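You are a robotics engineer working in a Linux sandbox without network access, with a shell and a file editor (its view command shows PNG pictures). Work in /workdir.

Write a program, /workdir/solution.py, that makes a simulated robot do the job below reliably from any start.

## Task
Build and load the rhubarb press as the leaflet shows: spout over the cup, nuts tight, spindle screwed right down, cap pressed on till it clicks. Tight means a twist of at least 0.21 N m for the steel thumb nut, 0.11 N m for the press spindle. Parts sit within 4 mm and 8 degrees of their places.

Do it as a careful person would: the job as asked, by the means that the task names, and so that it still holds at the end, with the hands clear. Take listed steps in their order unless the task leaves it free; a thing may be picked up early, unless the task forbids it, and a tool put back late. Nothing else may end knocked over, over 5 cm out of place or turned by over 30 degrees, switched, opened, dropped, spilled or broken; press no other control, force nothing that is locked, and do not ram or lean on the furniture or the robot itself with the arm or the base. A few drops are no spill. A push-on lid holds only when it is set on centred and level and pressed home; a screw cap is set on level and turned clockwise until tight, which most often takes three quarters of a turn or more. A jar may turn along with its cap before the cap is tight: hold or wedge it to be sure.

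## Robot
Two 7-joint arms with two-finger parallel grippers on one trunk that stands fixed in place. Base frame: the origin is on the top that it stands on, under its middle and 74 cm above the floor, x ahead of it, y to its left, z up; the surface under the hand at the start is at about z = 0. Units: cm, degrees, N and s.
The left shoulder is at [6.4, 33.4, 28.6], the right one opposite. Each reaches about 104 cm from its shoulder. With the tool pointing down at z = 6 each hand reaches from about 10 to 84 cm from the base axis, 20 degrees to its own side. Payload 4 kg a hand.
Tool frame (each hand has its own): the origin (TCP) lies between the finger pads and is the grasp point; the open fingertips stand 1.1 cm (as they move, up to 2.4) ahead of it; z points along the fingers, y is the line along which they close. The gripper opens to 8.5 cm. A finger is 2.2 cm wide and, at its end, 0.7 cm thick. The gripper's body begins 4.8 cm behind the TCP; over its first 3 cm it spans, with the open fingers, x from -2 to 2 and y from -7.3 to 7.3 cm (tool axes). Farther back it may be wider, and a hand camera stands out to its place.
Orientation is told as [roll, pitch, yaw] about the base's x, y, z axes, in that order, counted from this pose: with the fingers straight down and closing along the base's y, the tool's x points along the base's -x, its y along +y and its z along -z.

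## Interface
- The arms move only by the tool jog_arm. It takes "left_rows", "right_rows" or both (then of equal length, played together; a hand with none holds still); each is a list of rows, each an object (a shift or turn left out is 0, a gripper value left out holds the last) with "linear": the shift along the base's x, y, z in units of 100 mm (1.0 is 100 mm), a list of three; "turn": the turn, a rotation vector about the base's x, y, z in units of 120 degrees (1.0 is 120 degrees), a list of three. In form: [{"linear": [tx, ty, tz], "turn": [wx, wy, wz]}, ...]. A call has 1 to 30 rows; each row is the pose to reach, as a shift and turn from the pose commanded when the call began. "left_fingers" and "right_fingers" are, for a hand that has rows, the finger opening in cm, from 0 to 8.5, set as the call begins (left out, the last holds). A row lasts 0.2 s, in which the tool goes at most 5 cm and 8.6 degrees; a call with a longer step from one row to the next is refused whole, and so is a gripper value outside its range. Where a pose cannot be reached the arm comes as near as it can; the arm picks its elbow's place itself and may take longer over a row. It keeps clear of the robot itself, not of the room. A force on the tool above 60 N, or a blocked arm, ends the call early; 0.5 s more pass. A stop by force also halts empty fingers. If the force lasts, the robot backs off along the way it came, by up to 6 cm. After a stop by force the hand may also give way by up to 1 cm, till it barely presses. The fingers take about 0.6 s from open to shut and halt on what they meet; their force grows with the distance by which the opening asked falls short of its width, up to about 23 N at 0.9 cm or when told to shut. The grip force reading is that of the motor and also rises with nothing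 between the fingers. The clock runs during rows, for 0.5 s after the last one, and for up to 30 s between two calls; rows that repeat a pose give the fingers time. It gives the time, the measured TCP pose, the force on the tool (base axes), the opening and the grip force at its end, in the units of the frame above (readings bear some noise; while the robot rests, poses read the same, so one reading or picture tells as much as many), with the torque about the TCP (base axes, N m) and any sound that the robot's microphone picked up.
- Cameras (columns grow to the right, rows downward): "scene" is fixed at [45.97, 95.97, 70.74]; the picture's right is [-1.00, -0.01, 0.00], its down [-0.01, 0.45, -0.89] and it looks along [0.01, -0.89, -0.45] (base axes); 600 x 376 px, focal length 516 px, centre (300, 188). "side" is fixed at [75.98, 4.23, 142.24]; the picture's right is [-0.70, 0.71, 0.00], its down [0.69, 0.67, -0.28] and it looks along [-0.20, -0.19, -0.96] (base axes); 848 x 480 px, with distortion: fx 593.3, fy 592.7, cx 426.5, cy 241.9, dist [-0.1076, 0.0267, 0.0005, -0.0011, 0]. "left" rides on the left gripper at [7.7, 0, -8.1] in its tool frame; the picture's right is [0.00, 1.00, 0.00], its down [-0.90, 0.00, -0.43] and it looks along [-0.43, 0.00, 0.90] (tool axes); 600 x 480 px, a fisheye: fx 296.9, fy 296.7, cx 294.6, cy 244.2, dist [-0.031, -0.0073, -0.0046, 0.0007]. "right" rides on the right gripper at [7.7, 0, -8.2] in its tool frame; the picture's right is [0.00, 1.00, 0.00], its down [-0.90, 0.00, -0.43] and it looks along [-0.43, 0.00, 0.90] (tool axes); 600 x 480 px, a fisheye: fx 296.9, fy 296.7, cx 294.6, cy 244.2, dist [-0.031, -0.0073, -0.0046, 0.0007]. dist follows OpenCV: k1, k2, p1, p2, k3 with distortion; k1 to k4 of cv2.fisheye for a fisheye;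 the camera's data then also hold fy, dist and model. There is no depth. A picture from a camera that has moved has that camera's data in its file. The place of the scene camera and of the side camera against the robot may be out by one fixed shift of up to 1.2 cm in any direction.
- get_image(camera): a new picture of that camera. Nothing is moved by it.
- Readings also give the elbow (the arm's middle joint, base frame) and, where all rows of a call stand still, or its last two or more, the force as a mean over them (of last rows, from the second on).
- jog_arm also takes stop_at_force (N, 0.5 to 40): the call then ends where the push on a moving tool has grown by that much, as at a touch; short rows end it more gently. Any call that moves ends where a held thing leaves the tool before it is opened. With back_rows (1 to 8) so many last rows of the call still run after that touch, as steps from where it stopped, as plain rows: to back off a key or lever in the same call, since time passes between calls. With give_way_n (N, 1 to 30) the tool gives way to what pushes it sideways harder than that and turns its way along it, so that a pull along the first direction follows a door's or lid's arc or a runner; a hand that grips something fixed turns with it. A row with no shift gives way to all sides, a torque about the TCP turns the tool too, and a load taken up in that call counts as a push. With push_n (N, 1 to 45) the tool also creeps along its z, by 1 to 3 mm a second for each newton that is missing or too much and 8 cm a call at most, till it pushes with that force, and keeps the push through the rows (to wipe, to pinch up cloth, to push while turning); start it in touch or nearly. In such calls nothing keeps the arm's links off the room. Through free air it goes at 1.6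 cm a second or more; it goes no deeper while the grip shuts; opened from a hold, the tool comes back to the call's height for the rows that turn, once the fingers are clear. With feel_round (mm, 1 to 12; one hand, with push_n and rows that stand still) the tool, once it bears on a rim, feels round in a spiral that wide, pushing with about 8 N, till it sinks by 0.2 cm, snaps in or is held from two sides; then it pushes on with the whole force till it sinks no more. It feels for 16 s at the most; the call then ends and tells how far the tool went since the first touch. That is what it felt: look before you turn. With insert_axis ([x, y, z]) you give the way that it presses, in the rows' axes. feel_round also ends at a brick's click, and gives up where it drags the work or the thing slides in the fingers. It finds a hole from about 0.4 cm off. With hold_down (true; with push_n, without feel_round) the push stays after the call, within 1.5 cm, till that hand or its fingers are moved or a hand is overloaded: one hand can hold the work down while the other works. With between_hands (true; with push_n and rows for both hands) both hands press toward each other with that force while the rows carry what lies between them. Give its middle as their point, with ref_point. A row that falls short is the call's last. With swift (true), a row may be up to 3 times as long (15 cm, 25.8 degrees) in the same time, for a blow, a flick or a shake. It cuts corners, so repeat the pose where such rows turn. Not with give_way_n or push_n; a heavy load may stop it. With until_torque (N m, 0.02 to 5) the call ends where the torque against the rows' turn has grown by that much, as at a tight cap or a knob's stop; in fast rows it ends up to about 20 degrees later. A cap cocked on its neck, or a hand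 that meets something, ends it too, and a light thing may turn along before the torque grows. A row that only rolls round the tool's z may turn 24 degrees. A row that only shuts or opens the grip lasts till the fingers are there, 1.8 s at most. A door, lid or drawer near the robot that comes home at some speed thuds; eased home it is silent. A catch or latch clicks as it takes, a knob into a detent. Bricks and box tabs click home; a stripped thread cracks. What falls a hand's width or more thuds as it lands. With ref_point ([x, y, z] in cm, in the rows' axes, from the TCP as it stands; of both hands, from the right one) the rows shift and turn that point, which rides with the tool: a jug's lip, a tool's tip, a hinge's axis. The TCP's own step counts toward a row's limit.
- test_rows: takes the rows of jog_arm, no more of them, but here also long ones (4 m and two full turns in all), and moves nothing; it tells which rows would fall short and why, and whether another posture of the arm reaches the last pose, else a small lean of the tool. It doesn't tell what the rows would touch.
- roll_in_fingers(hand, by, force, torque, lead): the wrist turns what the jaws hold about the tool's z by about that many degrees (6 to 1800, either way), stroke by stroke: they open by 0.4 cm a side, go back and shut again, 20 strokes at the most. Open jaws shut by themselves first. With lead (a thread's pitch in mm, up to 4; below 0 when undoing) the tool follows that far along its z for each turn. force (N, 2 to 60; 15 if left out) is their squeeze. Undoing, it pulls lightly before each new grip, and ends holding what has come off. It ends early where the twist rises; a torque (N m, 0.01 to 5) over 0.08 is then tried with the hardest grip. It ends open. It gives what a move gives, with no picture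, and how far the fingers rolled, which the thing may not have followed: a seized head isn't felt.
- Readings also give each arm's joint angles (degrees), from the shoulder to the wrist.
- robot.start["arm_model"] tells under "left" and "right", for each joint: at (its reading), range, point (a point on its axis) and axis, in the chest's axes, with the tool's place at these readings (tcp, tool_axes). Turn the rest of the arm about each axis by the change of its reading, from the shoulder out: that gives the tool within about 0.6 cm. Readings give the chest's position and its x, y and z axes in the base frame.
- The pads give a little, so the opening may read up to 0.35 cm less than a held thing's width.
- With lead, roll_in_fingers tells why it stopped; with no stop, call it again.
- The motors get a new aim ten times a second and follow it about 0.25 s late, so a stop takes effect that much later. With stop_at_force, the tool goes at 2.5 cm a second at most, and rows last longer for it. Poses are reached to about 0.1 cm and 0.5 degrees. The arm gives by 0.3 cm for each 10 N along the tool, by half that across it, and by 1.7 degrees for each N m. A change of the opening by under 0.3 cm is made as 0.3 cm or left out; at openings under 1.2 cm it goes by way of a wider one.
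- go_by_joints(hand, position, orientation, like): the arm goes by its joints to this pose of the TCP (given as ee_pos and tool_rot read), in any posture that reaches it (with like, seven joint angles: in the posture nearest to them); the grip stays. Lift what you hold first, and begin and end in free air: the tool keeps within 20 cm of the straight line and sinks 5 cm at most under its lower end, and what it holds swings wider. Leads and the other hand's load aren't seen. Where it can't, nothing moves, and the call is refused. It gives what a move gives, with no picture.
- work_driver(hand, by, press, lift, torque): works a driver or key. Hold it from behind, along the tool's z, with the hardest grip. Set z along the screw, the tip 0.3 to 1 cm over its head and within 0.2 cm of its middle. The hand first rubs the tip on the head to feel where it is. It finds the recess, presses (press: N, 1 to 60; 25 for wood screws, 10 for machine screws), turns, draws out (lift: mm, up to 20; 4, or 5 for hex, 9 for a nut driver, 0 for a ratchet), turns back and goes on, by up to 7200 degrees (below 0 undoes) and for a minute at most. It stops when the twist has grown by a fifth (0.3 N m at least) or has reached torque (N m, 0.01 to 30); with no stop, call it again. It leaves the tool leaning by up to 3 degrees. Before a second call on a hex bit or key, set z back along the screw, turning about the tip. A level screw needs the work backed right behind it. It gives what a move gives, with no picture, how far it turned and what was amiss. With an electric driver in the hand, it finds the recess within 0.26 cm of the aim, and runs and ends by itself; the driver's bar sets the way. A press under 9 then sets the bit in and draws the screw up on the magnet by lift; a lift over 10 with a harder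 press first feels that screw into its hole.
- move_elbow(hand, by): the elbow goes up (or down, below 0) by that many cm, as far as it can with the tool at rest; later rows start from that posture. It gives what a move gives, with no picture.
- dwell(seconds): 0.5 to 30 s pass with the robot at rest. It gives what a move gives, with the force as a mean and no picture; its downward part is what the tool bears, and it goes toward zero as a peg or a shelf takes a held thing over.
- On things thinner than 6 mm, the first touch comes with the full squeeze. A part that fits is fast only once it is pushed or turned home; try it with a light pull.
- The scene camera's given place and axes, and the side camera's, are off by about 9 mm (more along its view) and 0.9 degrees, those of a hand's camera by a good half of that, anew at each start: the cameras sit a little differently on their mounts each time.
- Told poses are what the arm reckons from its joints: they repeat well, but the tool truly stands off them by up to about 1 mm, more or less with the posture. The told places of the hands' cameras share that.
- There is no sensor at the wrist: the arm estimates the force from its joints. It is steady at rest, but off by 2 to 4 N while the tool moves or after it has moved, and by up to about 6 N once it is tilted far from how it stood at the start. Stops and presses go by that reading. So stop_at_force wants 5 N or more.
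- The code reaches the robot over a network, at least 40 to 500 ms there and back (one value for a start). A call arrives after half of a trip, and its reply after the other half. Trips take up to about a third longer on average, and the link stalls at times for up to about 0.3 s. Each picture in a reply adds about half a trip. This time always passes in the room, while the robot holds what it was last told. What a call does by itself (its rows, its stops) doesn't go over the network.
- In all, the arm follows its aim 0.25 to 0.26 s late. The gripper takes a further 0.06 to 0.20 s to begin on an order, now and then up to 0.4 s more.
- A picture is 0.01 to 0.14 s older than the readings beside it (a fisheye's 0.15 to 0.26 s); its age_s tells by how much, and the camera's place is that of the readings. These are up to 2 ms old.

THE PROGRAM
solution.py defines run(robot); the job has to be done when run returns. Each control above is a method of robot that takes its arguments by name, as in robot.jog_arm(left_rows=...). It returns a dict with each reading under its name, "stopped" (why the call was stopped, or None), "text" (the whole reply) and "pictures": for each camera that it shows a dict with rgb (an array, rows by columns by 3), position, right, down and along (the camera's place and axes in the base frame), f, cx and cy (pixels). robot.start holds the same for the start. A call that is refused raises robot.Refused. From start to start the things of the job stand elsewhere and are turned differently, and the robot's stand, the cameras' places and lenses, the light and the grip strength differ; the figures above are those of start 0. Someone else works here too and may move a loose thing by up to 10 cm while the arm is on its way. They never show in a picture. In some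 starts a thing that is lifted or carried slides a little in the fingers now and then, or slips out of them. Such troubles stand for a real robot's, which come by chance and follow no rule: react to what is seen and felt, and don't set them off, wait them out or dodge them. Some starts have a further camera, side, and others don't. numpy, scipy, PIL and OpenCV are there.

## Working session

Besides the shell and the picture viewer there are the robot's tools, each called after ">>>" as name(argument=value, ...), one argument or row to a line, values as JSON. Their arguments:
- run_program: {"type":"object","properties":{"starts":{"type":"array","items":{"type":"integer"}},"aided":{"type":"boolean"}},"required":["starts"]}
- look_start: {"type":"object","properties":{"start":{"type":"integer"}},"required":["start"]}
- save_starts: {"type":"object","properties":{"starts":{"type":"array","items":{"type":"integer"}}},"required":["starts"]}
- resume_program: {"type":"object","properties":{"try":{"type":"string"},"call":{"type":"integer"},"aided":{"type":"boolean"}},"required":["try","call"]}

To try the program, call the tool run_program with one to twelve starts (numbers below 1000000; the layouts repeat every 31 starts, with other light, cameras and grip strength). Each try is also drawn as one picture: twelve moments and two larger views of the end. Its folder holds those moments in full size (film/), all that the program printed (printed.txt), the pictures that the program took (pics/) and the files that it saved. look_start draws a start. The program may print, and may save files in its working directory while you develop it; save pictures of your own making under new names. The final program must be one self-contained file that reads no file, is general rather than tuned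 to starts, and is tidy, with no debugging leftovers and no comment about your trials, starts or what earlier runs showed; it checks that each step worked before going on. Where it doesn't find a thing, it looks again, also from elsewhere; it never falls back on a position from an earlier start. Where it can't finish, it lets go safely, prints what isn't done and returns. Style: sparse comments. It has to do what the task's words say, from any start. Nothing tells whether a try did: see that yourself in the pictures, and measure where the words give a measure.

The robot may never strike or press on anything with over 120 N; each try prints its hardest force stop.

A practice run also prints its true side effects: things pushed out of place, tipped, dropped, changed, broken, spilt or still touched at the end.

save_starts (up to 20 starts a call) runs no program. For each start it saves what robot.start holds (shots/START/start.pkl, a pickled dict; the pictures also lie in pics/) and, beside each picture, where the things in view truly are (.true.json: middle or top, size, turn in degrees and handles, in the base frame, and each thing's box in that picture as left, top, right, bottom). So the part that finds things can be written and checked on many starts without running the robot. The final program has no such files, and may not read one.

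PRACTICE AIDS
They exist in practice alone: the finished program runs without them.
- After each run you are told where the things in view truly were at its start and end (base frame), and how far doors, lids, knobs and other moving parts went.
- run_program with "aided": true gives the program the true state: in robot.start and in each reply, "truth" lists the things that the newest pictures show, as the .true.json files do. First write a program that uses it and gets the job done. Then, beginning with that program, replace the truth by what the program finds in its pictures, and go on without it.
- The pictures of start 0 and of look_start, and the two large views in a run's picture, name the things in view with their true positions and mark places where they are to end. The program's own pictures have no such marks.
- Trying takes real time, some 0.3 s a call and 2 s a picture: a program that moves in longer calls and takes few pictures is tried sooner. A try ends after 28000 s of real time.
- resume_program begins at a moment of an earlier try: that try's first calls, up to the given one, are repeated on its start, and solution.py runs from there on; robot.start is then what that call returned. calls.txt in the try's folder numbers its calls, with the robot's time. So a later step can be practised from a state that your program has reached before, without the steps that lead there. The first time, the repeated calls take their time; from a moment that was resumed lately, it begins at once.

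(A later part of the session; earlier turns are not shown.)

View /workdir/pics/m1.png

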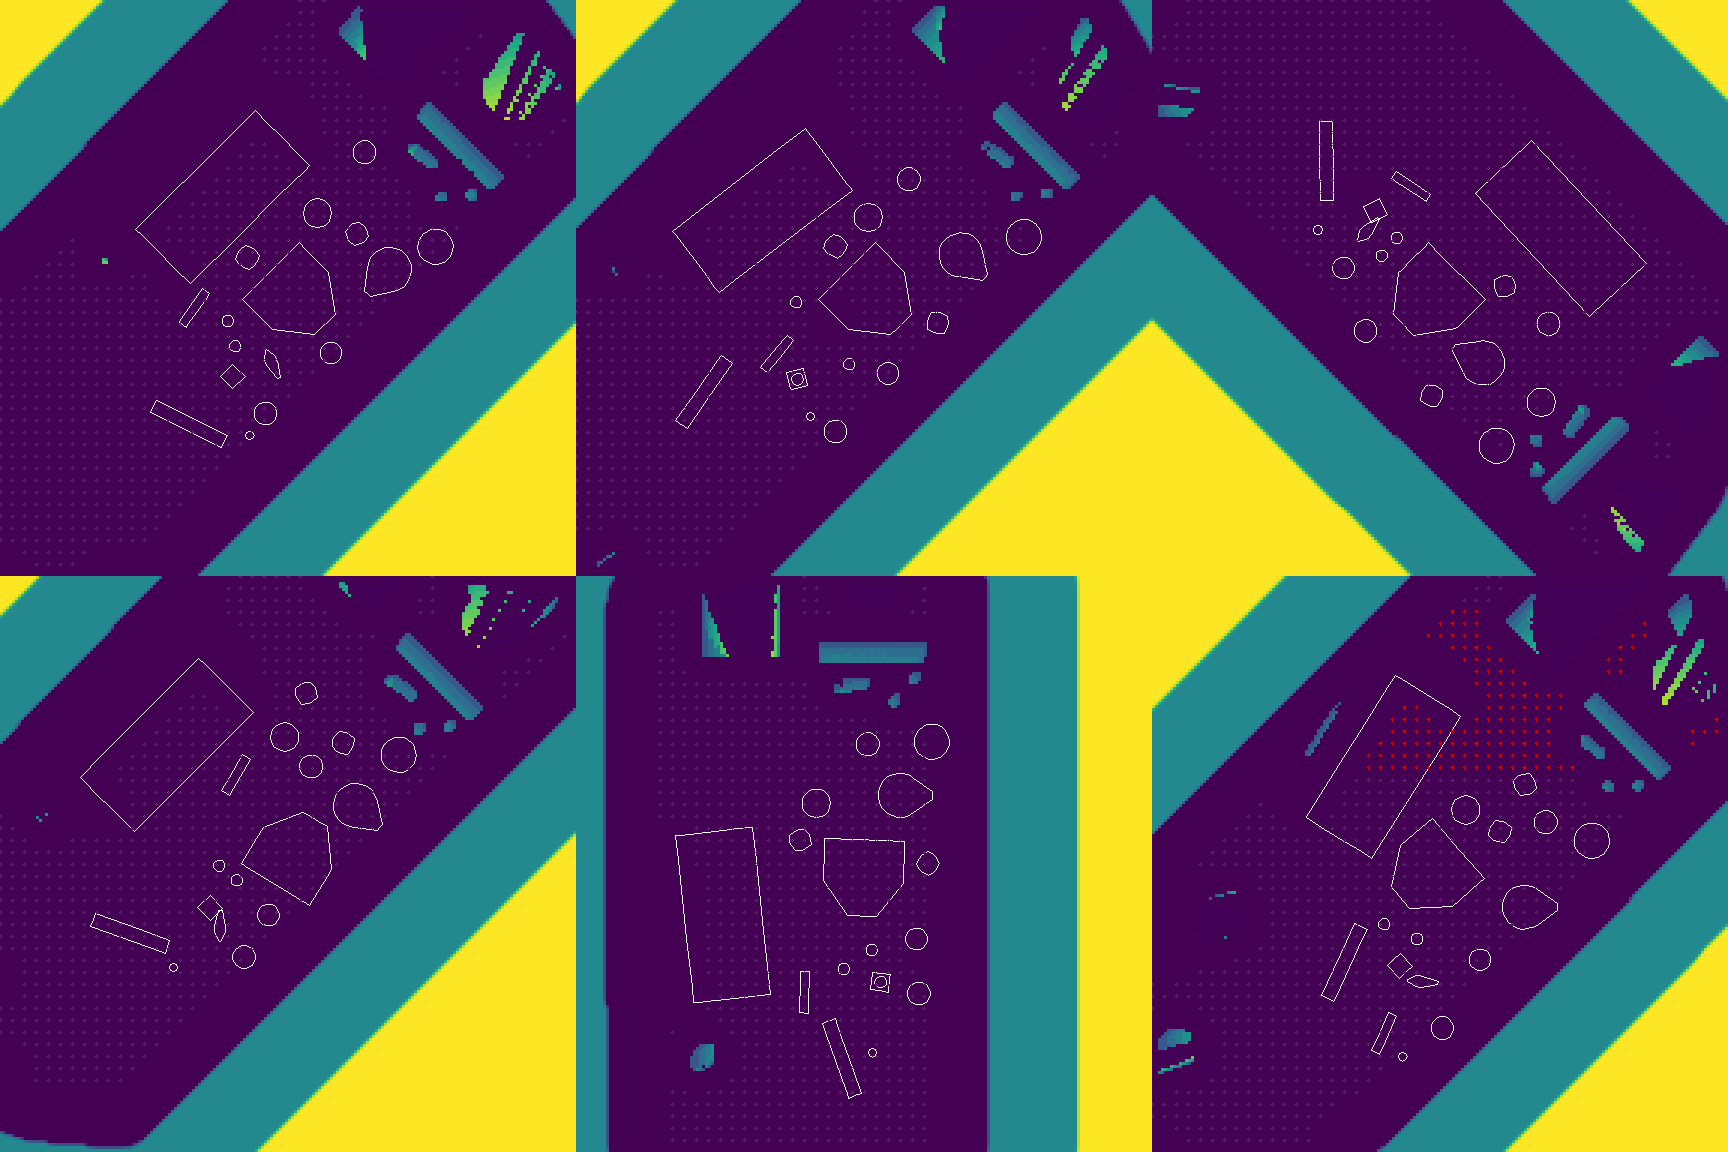

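```bash
cd /workdir && ls -la . src dev && wc -l src/* && cat src/a_geom.py src/b_arm.py src/c_view.py
```

```text
.:
total 68
drwxr-xr-x  8 agent agent  4096 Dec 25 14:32 .
drwxr-xr-x 22 root  root   4096 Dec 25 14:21 ..
drwxr-xr-x  2 agent agent  4096 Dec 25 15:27 dev
drwxr-xr-x  2 agent agent  4096 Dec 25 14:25 pics
drwxr-xr-x 22 agent agent  4096 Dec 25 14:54 runs
drwxr-xr-x 33 agent agent  4096 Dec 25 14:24 shots
-rw-r--r--  1 agent agent 34993 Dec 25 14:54 solution.py
drwxr-xr-x  2 agent agent  4096 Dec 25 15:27 src
drwxr-xr-x  3 agent agent  4096 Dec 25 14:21 start0

dev:
total 56
drwxr-xr-x 2 agent agent 4096 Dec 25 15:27 .
drwxr-xr-x 8 agent agent 4096 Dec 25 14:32 ..
-rw-r--r-- 1 agent agent 2037 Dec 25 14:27 base0.py
-rwxr-xr-x 1 agent agent  109 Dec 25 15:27 build.sh
-rw-r--r-- 1 agent agent  256 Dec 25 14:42 ct.npy
-rw-r--r-- 1 agent agent 2000 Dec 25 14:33 ex_base.py
-rw-r--r-- 1 agent agent 2365 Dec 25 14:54 ex_survey.py
-rw-r--r-- 1 agent agent 2900 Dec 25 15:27 lib.py
-rw-r--r-- 1 agent agent 3613 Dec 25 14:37 meas.py
-rw-r--r-- 1 agent agent  484 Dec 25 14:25 mont.py
-rw-r--r-- 1 agent agent  176 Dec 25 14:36 mount0.npy
-rw-r--r-- 1 agent agent  176 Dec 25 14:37 mount1.npy
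-rw-r--r-- 1 agent agent  667 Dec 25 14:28 pk.py
-rw-r--r-- 1 agent agent  610 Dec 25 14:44 t1.py

src:
total 76
drwxr-xr-x 2 agent agent  4096 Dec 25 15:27 .
drwxr-xr-x 8 agent agent  4096 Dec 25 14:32 ..
-rw-r--r-- 1 agent agent  2250 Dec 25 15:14 a_geom.py
-rw-r--r-- 1 agent agent  4575 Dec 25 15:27 b_arm.py
-rw-r--r-- 1 agent agent  4136 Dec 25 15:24 c_view.py
-rw-r--r-- 1 agent agent 10616 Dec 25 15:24 d_shapes.py
-rw-r--r-- 1 agent agent  3956 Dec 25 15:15 e_fit.py
-rw-r--r-- 1 agent agent 11892 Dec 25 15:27 f_find.py
-rw-r--r-- 1 agent agent  6670 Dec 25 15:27 g_world.py
-rw-r--r-- 1 agent agent  6493 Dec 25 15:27 h_hand.py
-rw-r--r-- 1 agent agent  3426 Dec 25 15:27 i_plan.py
   96 src/a_geom.py
   79 src/b_arm.py
   87 src/c_view.py
  207 src/d_shapes.py
   75 src/e_fit.py
  204 src/f_find.py
  135 src/g_world.py
  140 src/h_hand.py
   68 src/i_plan.py
 1091 total
"""Builds and loads the rhubarb press, in the leaflet's order. Lengths are in cm."""
import copy
import functools
import itertools
import math

import cv2
import numpy as np
from scipy import ndimage
from scipy.spatial.transform import Rotation

# ---------------------------------------------------------------- frames

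DOWN = np.diag([-1.0, 1.0, -1.0])
UP = np.array([0.0, 0.0, 1.0])


def unit(v):
    v = np.asarray(v, float)
    return v / np.maximum(np.linalg.norm(v, axis=-1, keepdims=True), 1e-12)


def wrap(angle, period=360.0):
    return (angle + period / 2) % period - period / 2


def heading(v):
    return math.degrees(math.atan2(v[1], v[0]))


def rot(axis, degrees):
    return Rotation.from_rotvec(np.eye(3)["xyz".index(axis)] * degrees, degrees=True).as_matrix()


def frame(place=(0, 0, 0), axes=np.eye(3)):
    T = np.eye(4)
    T[:3, :3], T[:3, 3] = axes, place
    return T


def flat(x, y, z=0.0, yaw=0.0):
    return frame((x, y, z), rot("z", yaw))


def twist(v):
    """Frame from a shift and a rotation vector in radians."""
    return frame(v[:3], Rotation.from_rotvec(v[3:6]).as_matrix())


def inv(T):
    return frame(-T[:3, :3].T @ T[:3, 3], T[:3, :3].T)


def apply(T, points):
    return np.asarray(points, float) @ T[:3, :3].T + T[:3, 3]


def shifted(T, by):
    return frame(T[:3, 3] + by, T[:3, :3])


def raised(T, dz):
    return shifted(T, UP * dz)


def yaw_of(T):
    return heading(T[:3, 0])


def lean_of(T):
    return math.degrees(math.acos(np.clip(T[2, 2], -1, 1)))


def turn_between(A, B):
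    return Rotation.from_matrix(B[:3, :3] @ A[:3, :3].T).as_rotvec(degrees=True)


def apart(A, B):
    return float(np.linalg.norm(A[:2, 3] - B[:2, 3]))


def between(A, B, t):
    R = Rotation.from_rotvec(turn_between(A, B) * t, degrees=True).as_matrix()
    return frame(A[:3, 3] + t * (B[:3, 3] - A[:3, 3]), R @ A[:3, :3])


def tool_frame(place, yaw, pitch=0.0):
    """Tool pose whose camera looks toward yaw; a pitch below 0 swings the fingers that way too."""
    return frame(place, rot("z", yaw) @ rot("y", pitch) @ DOWN)


def reading_frame(reply, side):
    R = Rotation.from_euler("xyz", reply[side + "_tool_rot"], degrees=True).as_matrix()
    return frame(reply[side + "_ee_pos"], R @ DOWN)


# ---------------------------------------------------------------- arm model

class Arm:
    """Kinematics of one arm, for many postures at a time."""

    def __init__(self, start, side):
        model = start["arm_model"][side]
        chest = frame(start["chest position"], np.array(start["chest axes"]).T)
        self.at = np.array(model["at"])
        self.low, self.high = np.array(model["range"]).T
        self.low[1] = -20  # the elbow keeps off the walls behind the shoulders
        self.points = apply(chest, model["point"])
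        self.axes = unit(np.array(model["axis"]) @ chest[:3, :3].T)
        self.tool = chest @ frame(model["tcp"], Rotation.from_matrix(np.array(model["tool_axes"]).T).as_matrix())
        self.cross = np.array([np.cross(np.eye(3), a) for a in self.axes])
        tool, points, axes = (v[0] for v in self.chain(np.zeros((1, 7))))
        self.sign = np.sign([axes[i, 1 if i % 2 else 2] for i in range(7)])
        self.straight = tool[:3, :3]
        self.shoulder = np.array([*points[0, :2], points[1, 2]])
        self.upper, self.fore = points[3, 2] - points[1, 2], points[5, 2] - points[3, 2]
        self.wrist = tool[2, 3] - points[5, 2]

    def chain(self, q):
        """Tool frames, and the points and axes of the joints."""
        a = np.radians(np.atleast_2d(q) - self.at)
        n = len(a)
        R, t = np.tile(np.eye(3), (n, 1, 1)), np.zeros((n, 3))
        points, axes = np.empty((n, 7, 3)), np.empty((n, 7, 3))
        for i, K in enumerate(self.cross):
            points[:, i], axes[:, i] = R @ self.points[i] + t, R @ self.axes[i]
            R = R @ (np.eye(3) + np.sin(a[:, i, None, None]) * K + (1 - np.cos(a[:, i, None, None])) * (K @ K))
            t = points[:, i] - R @ self.points[i]
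        T = np.tile(np.eye(4), (n, 1, 1))
        T[:, :3, :3], T[:, :3, 3] = R, t
        return T @ self.tool, points, axes

    def refine(self, q, goals, free=np.ones(7), rounds=8):
        """Postures near q that reach the goals, and which of them do."""
        q = np.array(q, float)
        for _ in range(rounds + 1):
            T, points, axes = self.chain(q)
            turn = Rotation.from_matrix(goals[:, :3, :3] @ T[:, :3, :3].transpose(0, 2, 1)).as_rotvec()
            error = np.hstack([goals[:, :3, 3] - T[:, :3, 3], 30 * turn])
            miss = np.linalg.norm(error, axis=1)
            if miss.max() < 0.02:
                break
            J = np.concatenate([np.cross(axes, T[:, None, :3, 3] - points), 30 * axes], 2) * free[:, None]
            step = J @ np.linalg.solve(J.transpose(0, 2, 1) @ J + 0.3 * np.eye(6), error[..., None])
            q += np.clip(np.degrees(step[..., 0]), -20, 20)
        return q, miss < 0.1

    def solve(self, goals, swivel=0.0, flip=False):
        """Elbow-up postures with the third joint at swivel, and how far they keep from their limits."""
        goals = np.asarray(goals).reshape(-1, 4, 4)
        w = goals[:, :3, 3] - self.wrist * goals[:, :3, 2] - self.shoulder
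        bend = np.arccos(np.clip(((w ** 2).sum(1) - self.upper ** 2 - self.fore ** 2) / (2 * self.upper * self.fore), -1, 1))
        s = math.radians(swivel)
        a, b, c = self.fore * np.sin(bend) * math.cos(s), self.fore * np.sin(bend) * math.sin(s), self.upper + self.fore * np.cos(bend)
        lift = np.arccos(np.clip(w[:, 2] / np.hypot(a, c), -1, 1)) - np.arctan2(a, c)
        swing = np.arctan2(w[:, 1], w[:, 0]) - np.arctan2(b, a * np.cos(lift) + c * np.sin(lift))
        forearm = Rotation.from_euler("ZYZ", np.c_[swing, lift, np.full(len(w), s)]) * Rotation.from_euler("Y", bend[:, None])
        M = forearm.as_matrix().transpose(0, 2, 1) @ goals[:, :3, :3] @ self.straight.T
        roll = np.arctan2(M[:, 1, 2], M[:, 0, 2])
        roll = np.where((np.abs(roll) > math.pi / 2) != flip, roll - np.copysign(math.pi, roll), roll)
        M = Rotation.from_euler("Z", -roll[:, None]).as_matrix() @ M
        q = np.degrees(np.c_[swing, lift, np.full(len(w), s), bend, roll,
                             np.arctan2(M[:, 0, 2], M[:, 2, 2]), np.arctan2(M[:, 1, 0], M[:, 1, 1])]) * self.sign
        q, ok = self.refine(q, goals, np.array([1, 1, 0, 1, 1, 1, 1.0]))
        q = wrap(q)
        return q, np.where(ok, self.slack(q), -1.0)

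    def slack(self, q):
        """Least room to a joint limit, as a share of the room wanted."""
        wanted = np.array([10, 8, 10, 2.5, 10, 4, 12.0])
        room = np.minimum(q - self.low, self.high - q)
        room[..., 3] = np.minimum(self.high[3] - q[..., 3], (q[..., 3] - 12) / 4)
        return (room / wanted).min(-1)


# ---------------------------------------------------------------- pictures

TONES = {
    "bench": ((-0.1, 0.04), (-0.12, 0.07), (-9, 9)),
    "thing": ((0.11, 9), (-9, 9), (-9, 9)),
    "red": ((0.8, 9), (-0.1, 0.45), (-9, -0.2)),
    "pink": ((0.4, 1.1), (0.15, 0.5), (-0.6, 0.6)),
    "brass": ((0.2, 0.7), (-9, -0.35), (-1.2, 9)),
    "grey": ((0.11, 0.26), (0.09, 0.4), (-0.6, 9)),
    "pale": ((0.11, 0.26), (0.09, 0.3), (0.15, 9)),
    "black": ((0.11, 0.3), (0.09, 0.4), (-9, -0.55)),
    "walnut": ((0.28, 0.65), (-0.15, 0.2), (-1.6, -0.3)),
    "pine": ((0.22, 0.5), (-0.35, 0.05), (-0.4, 0.7)),
}


def likeness(tones, name):
    low, high = np.float32(TONES[name]).T
    off = np.maximum(np.maximum(low - tones, tones - high), 0) / np.float32([0.06 + 0.25 * max(low[0], 0), 0.1, 0.4])
    return np.maximum(1 - off @ np.ones(3, np.float32), 0)


class View:
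    """One picture with its camera; tool and gap are those of the hand that carries it."""

    def __init__(self, picture, mount=np.eye(4), tool=None, gap=None):
        self.rgb = np.ascontiguousarray(picture["rgb"][..., :3], np.float32)
        axes = Rotation.from_matrix(np.c_[picture["right"], picture["down"], picture["along"]]).as_matrix()
        self.told = frame(picture["position"], axes)
        self.pose = self.told @ mount
        self.f = np.array([picture["f"], picture.get("fy", picture["f"])])
        self.centre = np.array([picture["cx"], picture["cy"]]) - 0.5
        self.dist = np.array(picture.get("dist", np.zeros(5)))
        self.fisheye = picture.get("model") == "fisheye"
        self.tool, self.gap = tool, gap
        self.size = np.array(self.rgb.shape[1::-1])
        self.level = float(np.median(np.linalg.norm(self.rgb[60:-120:8, 120:-120:8], axis=2)))
        self.light = (self.rgb / self.level) ** 2

    def lens(self, c):
        """Pixels of points given in the camera's frame; far outside the picture where not seen."""
        r, k = np.hypot(c[..., 0], c[..., 1]) + 1e-9, self.dist
        angle = np.arctan2(r, c[..., 2])
        if self.fisheye:
            s = angle ** 2
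            xy = c[..., :2] * (angle * (1 + s * (k[0] + s * (k[1] + s * (k[2] + s * k[3])))) / r)[..., None]
        else:
            xy = c[..., :2] / np.maximum(c[..., 2:], 1e-6)
            s = (xy ** 2).sum(-1, keepdims=True)
            xy = xy * (1 + s * (k[0] + s * k[1]))
        return np.where((angle < (1.05 if self.fisheye else 0.85))[..., None], xy * self.f + self.centre, -1e4)

    def project(self, points):
        return self.lens(apply(inv(self.pose), points))

    def inside(self, pixels, border=2):
        within = (pixels >= border) & (pixels <= self.size - 1 - border)
        return within[..., 0] & within[..., 1]

    @staticmethod
    def sample(pixels, image):
        pixels = np.asarray(pixels, np.float32)
        grid = pixels.reshape(len(pixels), -1, 2)
        values = cv2.remap(image, grid, None, cv2.INTER_LINEAR, borderMode=cv2.BORDER_REPLICATE)
        return values.reshape(pixels.shape[:-1] + image.shape[2:])



    def soft(self):
        return cv2.GaussianBlur(self.rgb, (0, 0), np.clip(30 / self.pose[2, 3], 0.7, 2))

    def tones(self):
        """Log of red over green, of blue over green and of brightness, each against the bench."""
        log = np.log(self.soft + 3)
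        tones = np.dstack([log[..., 0] - log[..., 1], log[..., 2] - log[..., 1], log[..., 1]])
        green = tones[(tones[..., 0] < -0.04) & (tones[..., 1] < -0.04) & (tones[..., 2] > 3.3)][::7, :2]
        bench = np.median(green, 0) if len(green) else np.array([-0.2, -0.3])
        for reach in (0.12, 0.08, 0.06):
            near = np.linalg.norm(green - bench, axis=1) < reach
            bench = green[near].mean(0) if near.any() else bench
        tones[..., :2] -= bench
        bare = (np.linalg.norm(tones[..., :2], axis=2) < 0.06).astype(np.float32)
        light = [sum(w * cv2.blur(v, (n, n)) for w, n in ((1, 81), (0.02, 601))) for v in (bare * tones[..., 2], bare)]
        tones[..., 2] -= light[0] / (light[1] + 1e-9)
        return tones
```

```bash
cd /workdir && cat src/d_shapes.py src/e_fit.py
```

```text
# ---------------------------------------------------------------- shapes

class Solid:
    """A box, or a tube along its own z where a bore is given."""

    def __init__(self, pose, half, bore=None):
        self.pose, self.back, self.half, self.bore = pose, inv(pose), np.array(half, float), bore

    def distance(self, points):
        x, y, z = self.back[:3, :3] @ points.T + self.back[:3, 3:]
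        if self.bore is None:
            d = [np.abs(x) - self.half[0], np.abs(y) - self.half[1], np.abs(z) - self.half[2]]
        else:
            r = np.hypot(x, y)
            d = [np.maximum(r - self.half[0], self.bore - r) if self.bore else r - self.half[0], np.abs(z) - self.half[2]]
        return np.sqrt((np.maximum(d, 0) ** 2).sum(0)) + np.minimum(np.max(d, 0), 0)

    def hides(self, eye, points, grow):
        p = self.back[:3, :3] @ points.T + self.back[:3, 3:]
        d = apply(self.back, eye)[:, None] - p
        d[d == 0] = 1e-9
        half = self.half[:, None] + grow
        a, b = (-half - p) / d, (half - p) / d
        near, far = np.maximum(np.minimum(a, b).max(0), 0), np.minimum(np.maximum(a, b).min(0), 1)
        crossed = near < far
        if self.bore is not None and crossed.any():
            p, d, near, far = p[:2, crossed], d[:2, crossed], near[crossed], far[crossed]
            closest = np.clip(-(p * d).sum(0) / (d * d).sum(0), near, far)
            r = [np.hypot(*(p + t * d)) for t in (closest, near, far)]
            crossed[crossed] = (r[0] < half[0]) & (np.maximum(r[1], r[2]) > self.bore - grow)
        return crossed

    def cloud(self):
        p = np.array(list(itertools.product(*(np.linspace(-h, h, 2 + int(1.6 * h)) for h in self.half))))
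        if self.bore is not None:
            r = np.hypot(p[:, 0], p[:, 1]) + 1e-9
            p[:, :2] *= (np.clip(r, self.bore, self.half[0]) / r)[:, None]
        return apply(self.pose, p)


def tube(r, z0, z1, bore=0.0, x=0.0, y=0.0):
    return Solid(flat(x, y, (z0 + z1) / 2), (r, r, (z1 - z0) / 2), bore)


def box(hx, hy, z0, z1, x=0.0, y=0.0, yaw=0.0):
    return Solid(flat(x, y, (z0 + z1) / 2, yaw), (hx, hy, (z1 - z0) / 2))


def circle(r, z, x=0.0, y=0.0, span=(0, 360)):
    """Edge samples: rows of a point and the edge's direction there."""
    n = max(4, int((span[1] - span[0]) / 360 * min(16 + 16 * r, 72)))
    a = np.radians(span[0] + (np.arange(n) + 0.5) / n * (span[1] - span[0]))
    return np.c_[x + r * np.cos(a), y + r * np.sin(a), np.full(n, z), -np.sin(a), np.cos(a), np.zeros(n)]


def segment(a, b, spacing=0.4):
    a, b = np.array(a, float), np.array(b, float)
    n = max(3, int(np.linalg.norm(b - a) / spacing))
    return np.c_[a + (np.arange(n)[:, None] + 1) / (n + 1) * (b - a), np.tile(unit(b - a), (n, 1))]


def rectangle(hx, hy, z, trim=0.0, spacing=0.4):
    return np.vstack([segment((trim - hx, s * hy, z), (hx - trim, s * hy, z), spacing) for s in (1, -1)]
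                     + [segment((s * hx, trim - hy, z), (s * hx, hy - trim, z), spacing / 2) for s in (1, -1)])


def outline(points, closed=True):
    points = np.array(points, float)
    return np.c_[points, unit(np.roll(points, -1, 0) - np.roll(points, 1, 0))][slice(None) if closed else slice(1, -1)]


class Shape:
    """Solids for clearance and hiding; edges and rods (x, y, r, z0, z1) for fitting to pictures."""

    def __init__(self, solids, edges=(), rods=()):
        self.solids, self.rods = solids, rods
        self.edges = np.vstack([np.zeros((0, 6)), *edges])
        self.cloud = np.vstack([s.cloud() for s in solids])
        low, high = self.cloud.min(0), self.cloud.max(0)
        self.middle, self.reach = (low + high) / 2, np.linalg.norm(high - low) / 2
        self.bounds = Solid(frame(self.middle), (high - low) / 2)

    def edges_from(self, eye):
        lines = [self.edges]
        for x, y, r, z0, z1 in self.rods:
            toward = math.atan2(eye[1] - y, eye[0] - x)
            spread = math.acos(min(1.0, r / max(math.hypot(eye[0] - x, eye[1] - y), 1e-6)))
            for a in (toward - spread, toward + spread):
                at = (x + r * math.cos(a), y + r * math.sin(a))
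                lines.append(segment((*at, z0), (*at, z1), min(0.4, (z1 - z0) / 8)))
        return np.vstack(lines)

    def hides(self, eye, points, grow=-0.04):
        hidden = self.bounds.hides(eye, points, grow + 0.1)
        if hidden.any():
            near = points[hidden]
            hidden[hidden] = np.any([s.hides(eye, near, grow) for s in self.solids], 0)
        return hidden

    def distance(self, points):
        return np.min([s.distance(points) for s in self.solids], 0)


POST_X, SHOULDER_Z, STUD_Z, BED_Z, PLATE_Z, CUP_Y = 8.3, 15.85, 18.4, 5.6, 0.9, -9.45
LEAFLET_LEAN = frame(axes=rot("x", 63.0))


def base_shape():
    solids = [box(10, 5.25, 0, PLATE_Z, y=0.75), box(3.6, 4.25, 0, PLATE_Z, y=-8.75), tube(4.0, PLATE_Z, 4.6),
              tube(5.8, 4.6, BED_Z), box(9.9, 1.5, 3.8, BED_Z), tube(3.2, PLATE_Z, 1.4, 2.9, y=CUP_Y)]
    solids += [box(0.4, 0.6, 4.6, 6.5, 6.05 * math.cos(a), 6.05 * math.sin(a), math.degrees(a))
               for a in np.radians([45, 135, 225, 315])]
    edges = [segment((-3, -12.95, PLATE_Z), (3, -12.95, PLATE_Z)), circle(5.8, BED_Z, span=(55, 125)),
             circle(5.8, BED_Z, span=(235, 305))]
    rods = []
    for s in (1, -1):
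        solids += [box(5.3, 2.5, 0, PLATE_Z, s * 4.8, -7.25, s * 53), tube(0.8, BED_Z, SHOULDER_Z, x=s * POST_X),
                   tube(0.4, SHOULDER_Z, STUD_Z, x=s * POST_X)]
        edges += [segment((s * 9.96, 5, PLATE_Z), (s * 9.96, -4, PLATE_Z)), segment((s * 2, 5.98, PLATE_Z), (s * 9, 5.98, PLATE_Z)),
                  segment((s * 9.96, -4.52, PLATE_Z), (s * 3.63, -12.93, PLATE_Z)),
                  circle(0.8, SHOULDER_Z, s * POST_X)[::2], circle(0.39, STUD_Z, s * POST_X)[::2]]
        edges += [segment((s * 6, t * 1.5, BED_Z), (s * 9.6, t * 1.5, BED_Z), 0.6) for t in (1, -1)]
        rods += [(s * POST_X, 0, 0.8, 9.0, 15.5), (s * POST_X, 0, 0.39, 16.4, 18.3)]
    return Shape(solids, edges, rods)


def bag_outline(z, size=2.7):
    a = np.radians(np.arange(0, 360, 6))
    r = size / (np.abs(np.cos(a)) ** 3.3 + np.abs(np.sin(a)) ** 3.3) ** (1 / 3.3)
    return np.c_[r * np.cos(a), r * np.sin(a), np.full(len(a), z)]


def basket_shape():
    edges = []
    for a in np.arange(16) * 22.5:
        top = np.vstack([segment((r, -0.62, 5.8), (r, 0.62, 5.8)) for r in (3.7, 4.27)]
                        + [segment((3.7, y, 5.8), (4.27, y, 5.8))[1:2] for y in (-0.62, 0.62)])
        edges.append((top.reshape(-1, 3) @ rot("z", a).T).reshape(-1, 6))
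    return Shape([tube(4.25, 0, 5.8, 3.72), tube(4.4, 0.5, 5.2, 4.0)], edges)


def leaflet_shape():
    board = rectangle(21, 14.85, 0, spacing=2.0) + [0, 14.85, 0, 0, 0, 0]
    return Shape([Solid(LEAFLET_LEAN @ flat(0, 14.85, -0.2), (21, 14.85, 0.2)), box(21, 6, 0, 12, y=13.3)],
                 [(board.reshape(-1, 3) @ LEAFLET_LEAN[:3, :3].T).reshape(-1, 6)])


SHAPES = {
    "base": base_shape(),
    "cup": Shape([tube(2.7, 0, 3.6, 2.4), tube(2.7, 0, 0.4)], [circle(2.7, 3.6), circle(2.39, 3.6)]),
    "strainer": Shape([tube(2.85, 1.85, 2.65, 2.55), tube(2.1, 0, 1.85)],
                      [circle(2.86, 2.65), circle(2.54, 2.65), circle(2.0, 1.82)]),
    "pan": Shape([tube(5.5, 0, 2.2, 5.25), tube(5.5, 0, 0.25), box(0.95, 1.4, 0, 1.4, y=-6.8)],
                 [circle(5.5, 2.2, span=(-78, 258)), circle(5.25, 2.2, span=(-78, 258)),
                  *(segment((x, -5.5, 2.2), (x, -8.2, 1.1), 0.25) for x in (-0.95, 0.95))]),
    "basket": basket_shape(),
    "bag": Shape([tube(2.65, 0, 1.5), box(2.1, 2.1, 0, 1.5)], [outline(bag_outline(1.25))]),
    "disc": Shape([tube(2.9, 0, 0.9)], [circle(2.9, 0.9)]),
    "plate": Shape([tube(3.55, 0, 1.0), tube(1.4, 1.0, 2.8)], [circle(3.55, 1.0), circle(1.39, 2.8)], [(0, 0, 1.4, 1.2, 2.7)]),
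    "beam": Shape([box(9.9, 1.7, 0, 1.8)],
                  [rectangle(9.9, 1.7, 1.8), circle(0.62, 1.8), circle(0.47, 1.8, POST_X), circle(0.47, 1.8, -POST_X)]),
    "nut": Shape([tube(1.45, 0, 1.6)], [circle(1.45, 1.6), circle(0.4, 1.6)]),
    "spindle": Shape([tube(0.6, 0, 4.1), tube(1.5, 4.1, 5.5), box(0.48, 0.48, 5.5, 6.8), tube(0.3, 6.8, 7.7)],
                     [circle(1.5, 4.1), circle(1.5, 5.5), circle(0.55, 0)],
                     [(0, 0, 0.57, 0.2, 4.0), (0, 0, 1.5, 4.1, 5.5), (0, 0, 0.3, 6.8, 7.6)]),
    "handle": Shape([box(5.2, 1.08, 0, 1.3)], [rectangle(5.2, 1.09, 1.3, 0.45), rectangle(0.52, 0.52, 1.3, spacing=0.2)]),
    "cap": Shape([tube(1.08, 0, 1.4)], [circle(1.09, 1.4), circle(1.09, 0.05)], [(0, 0, 1.1, 0.1, 1.3)]),
    "holder": Shape([box(2.2, 2.2, 0, 4.5)], [rectangle(2.2, 2.2, 4.5, spacing=0.3), circle(0.68, 4.5)]),
    "leaflet": leaflet_shape(),
}


def tip_lead(gap):
    """How far the fingertips stand ahead of the TCP."""
    return 2.4 - 5.715 + math.sqrt(5.715 ** 2 - (gap / 2 - 0.6) ** 2)


@functools.lru_cache(maxsize=64)
def finger_shape(gap):
    tip, y = tip_lead(gap), gap / 2
    solids, edges = [box(1.15, 7.5, -8, tip - 3.95), box(2, 7.5, -9, tip - 4.8)], []
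    for s in (1, -1):
        solids += [box(1.1, 0.31, tip - 3.8, tip - 0.3, y=s * (y + 0.31)), box(0.75, 0.31, tip - 3.8, tip, y=s * (y + 0.31)),
                   box(0.75, 0.32, tip - 3.8, tip - 0.65, y=s * (y + 0.93))]
        edges += [segment((1.1, s * (y + dy), tip - 3.7), (1.1, s * (y + dy), tip - 0.5), 0.25) for dy in (0.07, 0.58)]
        edges += [segment((1.1, s * (y + 0.12), tip - 3.8), (1.1, s * (y + 0.53), tip - 3.8), 0.08),
                  segment((-0.7, s * y, tip), (0.7, s * y, tip), 0.15)]
    return Shape(solids, edges)


def hand_balls(gap):
    """Gripper and hand camera as rows of x, y, z and radius, in the tool frame."""
    tip, y = tip_lead(gap), gap / 2
    balls = [(0, 0, -6.6, 1.9), (0, 0, -11, 3.9), (8.1, 0, -8.9, 2.2), (5.3, 0, -10.8, 1.2)]
    balls += [(0, 0, -z, 4.8) for z in (15, 19, 23, 27)]
    for s in (1, -1):
        balls += [(x, s * (y + 0.33), tip - dz, 0.33) for x in (-0.75, 0, 0.75) for dz in (0.36, 1.1, 2.0, 3.0)]
        balls += [(x, s * (y + 0.9), tip - dz, 0.38) for x in (-0.4, 0.4) for dz in (1.05, 2.0, 3.0)]
        elbow, hip = np.array([y + 2.35, tip - 5.0]), np.array([6.15 + 0.06 * gap, -6.5 - 0.27 * gap])
        balls += [(x, s * (y + 0.8), tip - 4.3, 0.75) for x in (-1.2, 0, 1.2)]
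        for t in np.linspace(0, 1, 4):
            link = elbow + t * (hip - elbow)
            balls += [(x, s * link[0], link[1], 0.85) for x in (-0.8, 0.8)]
        balls += [(0, s * 2.4, -7.5, 2.1), (-4.2, s * 1.1, -8.5, 1.6), (6.0, s * 2.8, -15.2, 2.3)]
    return np.array(balls)


# ---------------------------------------------------------------- fitting shapes to pictures

def find_edges(view, pixels, normals, reach):
    """Offsets along the normals to the likeliest edges, and the contrast there."""
    steps = np.arange(-math.ceil(reach) - 2, math.ceil(reach) + 2.1, 0.5)
    grid = pixels[:, None] + steps[:, None] * normals[:, None]
    along = normals[:, None, ::-1] * [1, -1]
    profile = sum(view.sample(grid + k * along, view.light) for k in (-1, 0, 1)) / 3
    slope = 2 * np.linalg.norm(ndimage.gaussian_filter1d(profile, 1.2, axis=1, order=1), axis=2)
    slope /= np.linalg.norm(profile, axis=2).mean(1, keepdims=True) ** 0.75 + 0.05
    peaks = (slope >= np.roll(slope, 1, 1)) & (slope > np.roll(slope, -1, 1)) & (np.abs(steps) <= reach)
    merit = np.where(peaks, np.sqrt(slope) * np.exp(-(steps / reach) ** 2), 0)
    rows, best = np.arange(len(pixels)), np.clip(merit.argmax(1), 1, len(steps) - 2)
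    a, b, c = (slope[rows, best + k] for k in (-1, 0, 1))
    return steps[best] + np.clip(0.25 * (a - c) / np.minimum(a - 2 * b + c, -1e-9), -0.5, 0.5), np.where(merit.any(1), b, 0)


class Sight:
    """A shape in one picture; where(x) gives its pose in the camera's frame for the unknowns x."""

    def __init__(self, view, shape, where, hidden=None):
        self.view, self.shape, self.where, self.hidden = view, shape, where, hidden

    def pixels(self, x):
        return self.view.lens(apply(self.where(x), self.points))

    def match(self, x, reach):
        T = self.where(x)
        eye = inv(T)[:3, 3]
        edges = self.shape.edges_from(eye)
        points = apply(T, edges[:, :3])
        seen = self.view.inside(self.view.lens(points), 5) & ~self.shape.hides(eye, edges[:, :3] + 0.06 * unit(eye - edges[:, :3]))
        if self.hidden is not None and seen.any():
            seen[seen] = ~self.hidden(self.view, apply(self.view.pose, points[seen]))
        self.points, self.share = edges[seen, :3], seen.mean()
        self.normals, self.found, self.contrast = np.zeros((0, 2)), np.zeros((0, 2)), np.zeros(0)
        if seen.any():
            pixels = self.pixels(x)
            self.normals = unit(self.view.lens(apply(T, self.points + 0.02 * edges[seen, 3:])) - pixels)[:, ::-1] * [1, -1]
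            offsets, self.contrast = find_edges(self.view, pixels, self.normals, reach)
            self.found = pixels + offsets[:, None] * self.normals

    def misses(self, x):
        return ((self.pixels(x) - self.found) * self.normals).sum(1)


class Fit:
    """Moves the unknowns, each within about its spread, till the shapes lie on the pictures' edges."""

    def __init__(self, sights, spread, reaches=(4, 3, 2, 1.5), guess=None, matched=False):
        spread = np.array(spread, float)
        free = np.flatnonzero(spread)
        x = np.zeros(len(spread)) if guess is None else np.array(guess, float)

        def misses(x):
            return np.concatenate([s.misses(x) for s in sights])

        for reach in reaches:
            for sight in () if matched else sights:
                sight.match(x, reach)
            trust = np.clip(np.concatenate([s.contrast for s in sights]) / 0.03 - 0.6, 0, 1)
            r = misses(x)
            J = np.array([(misses(x + 1e-4 * np.eye(len(x))[i]) - r) / 1e-4 for i in free]).T
            step = np.zeros(len(free))
            for scale in (1.0, 0.6, 0.4, 0.3, 0.25):
                w = trust / (1 + ((r + J @ step) / (scale * reach)) ** 2) ** 2
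                H = J.T @ (J * w[:, None]) + np.diag(spread[free] ** -2.0)
                step = -np.linalg.solve(H, J.T @ (w * r) + x[free] / spread[free] ** 2)
            x[free] += step
        self.x, self.sights = x, sights
        self.doubt = np.zeros(len(x))
        self.doubt[free] = np.sqrt(np.diag(np.linalg.inv(H)))
        hits = trust * np.exp(-(misses(x) / 0.9) ** 2)
        self.count, self.hits = len(hits), hits.sum()
        self.support = self.hits / (self.count + 4)
```

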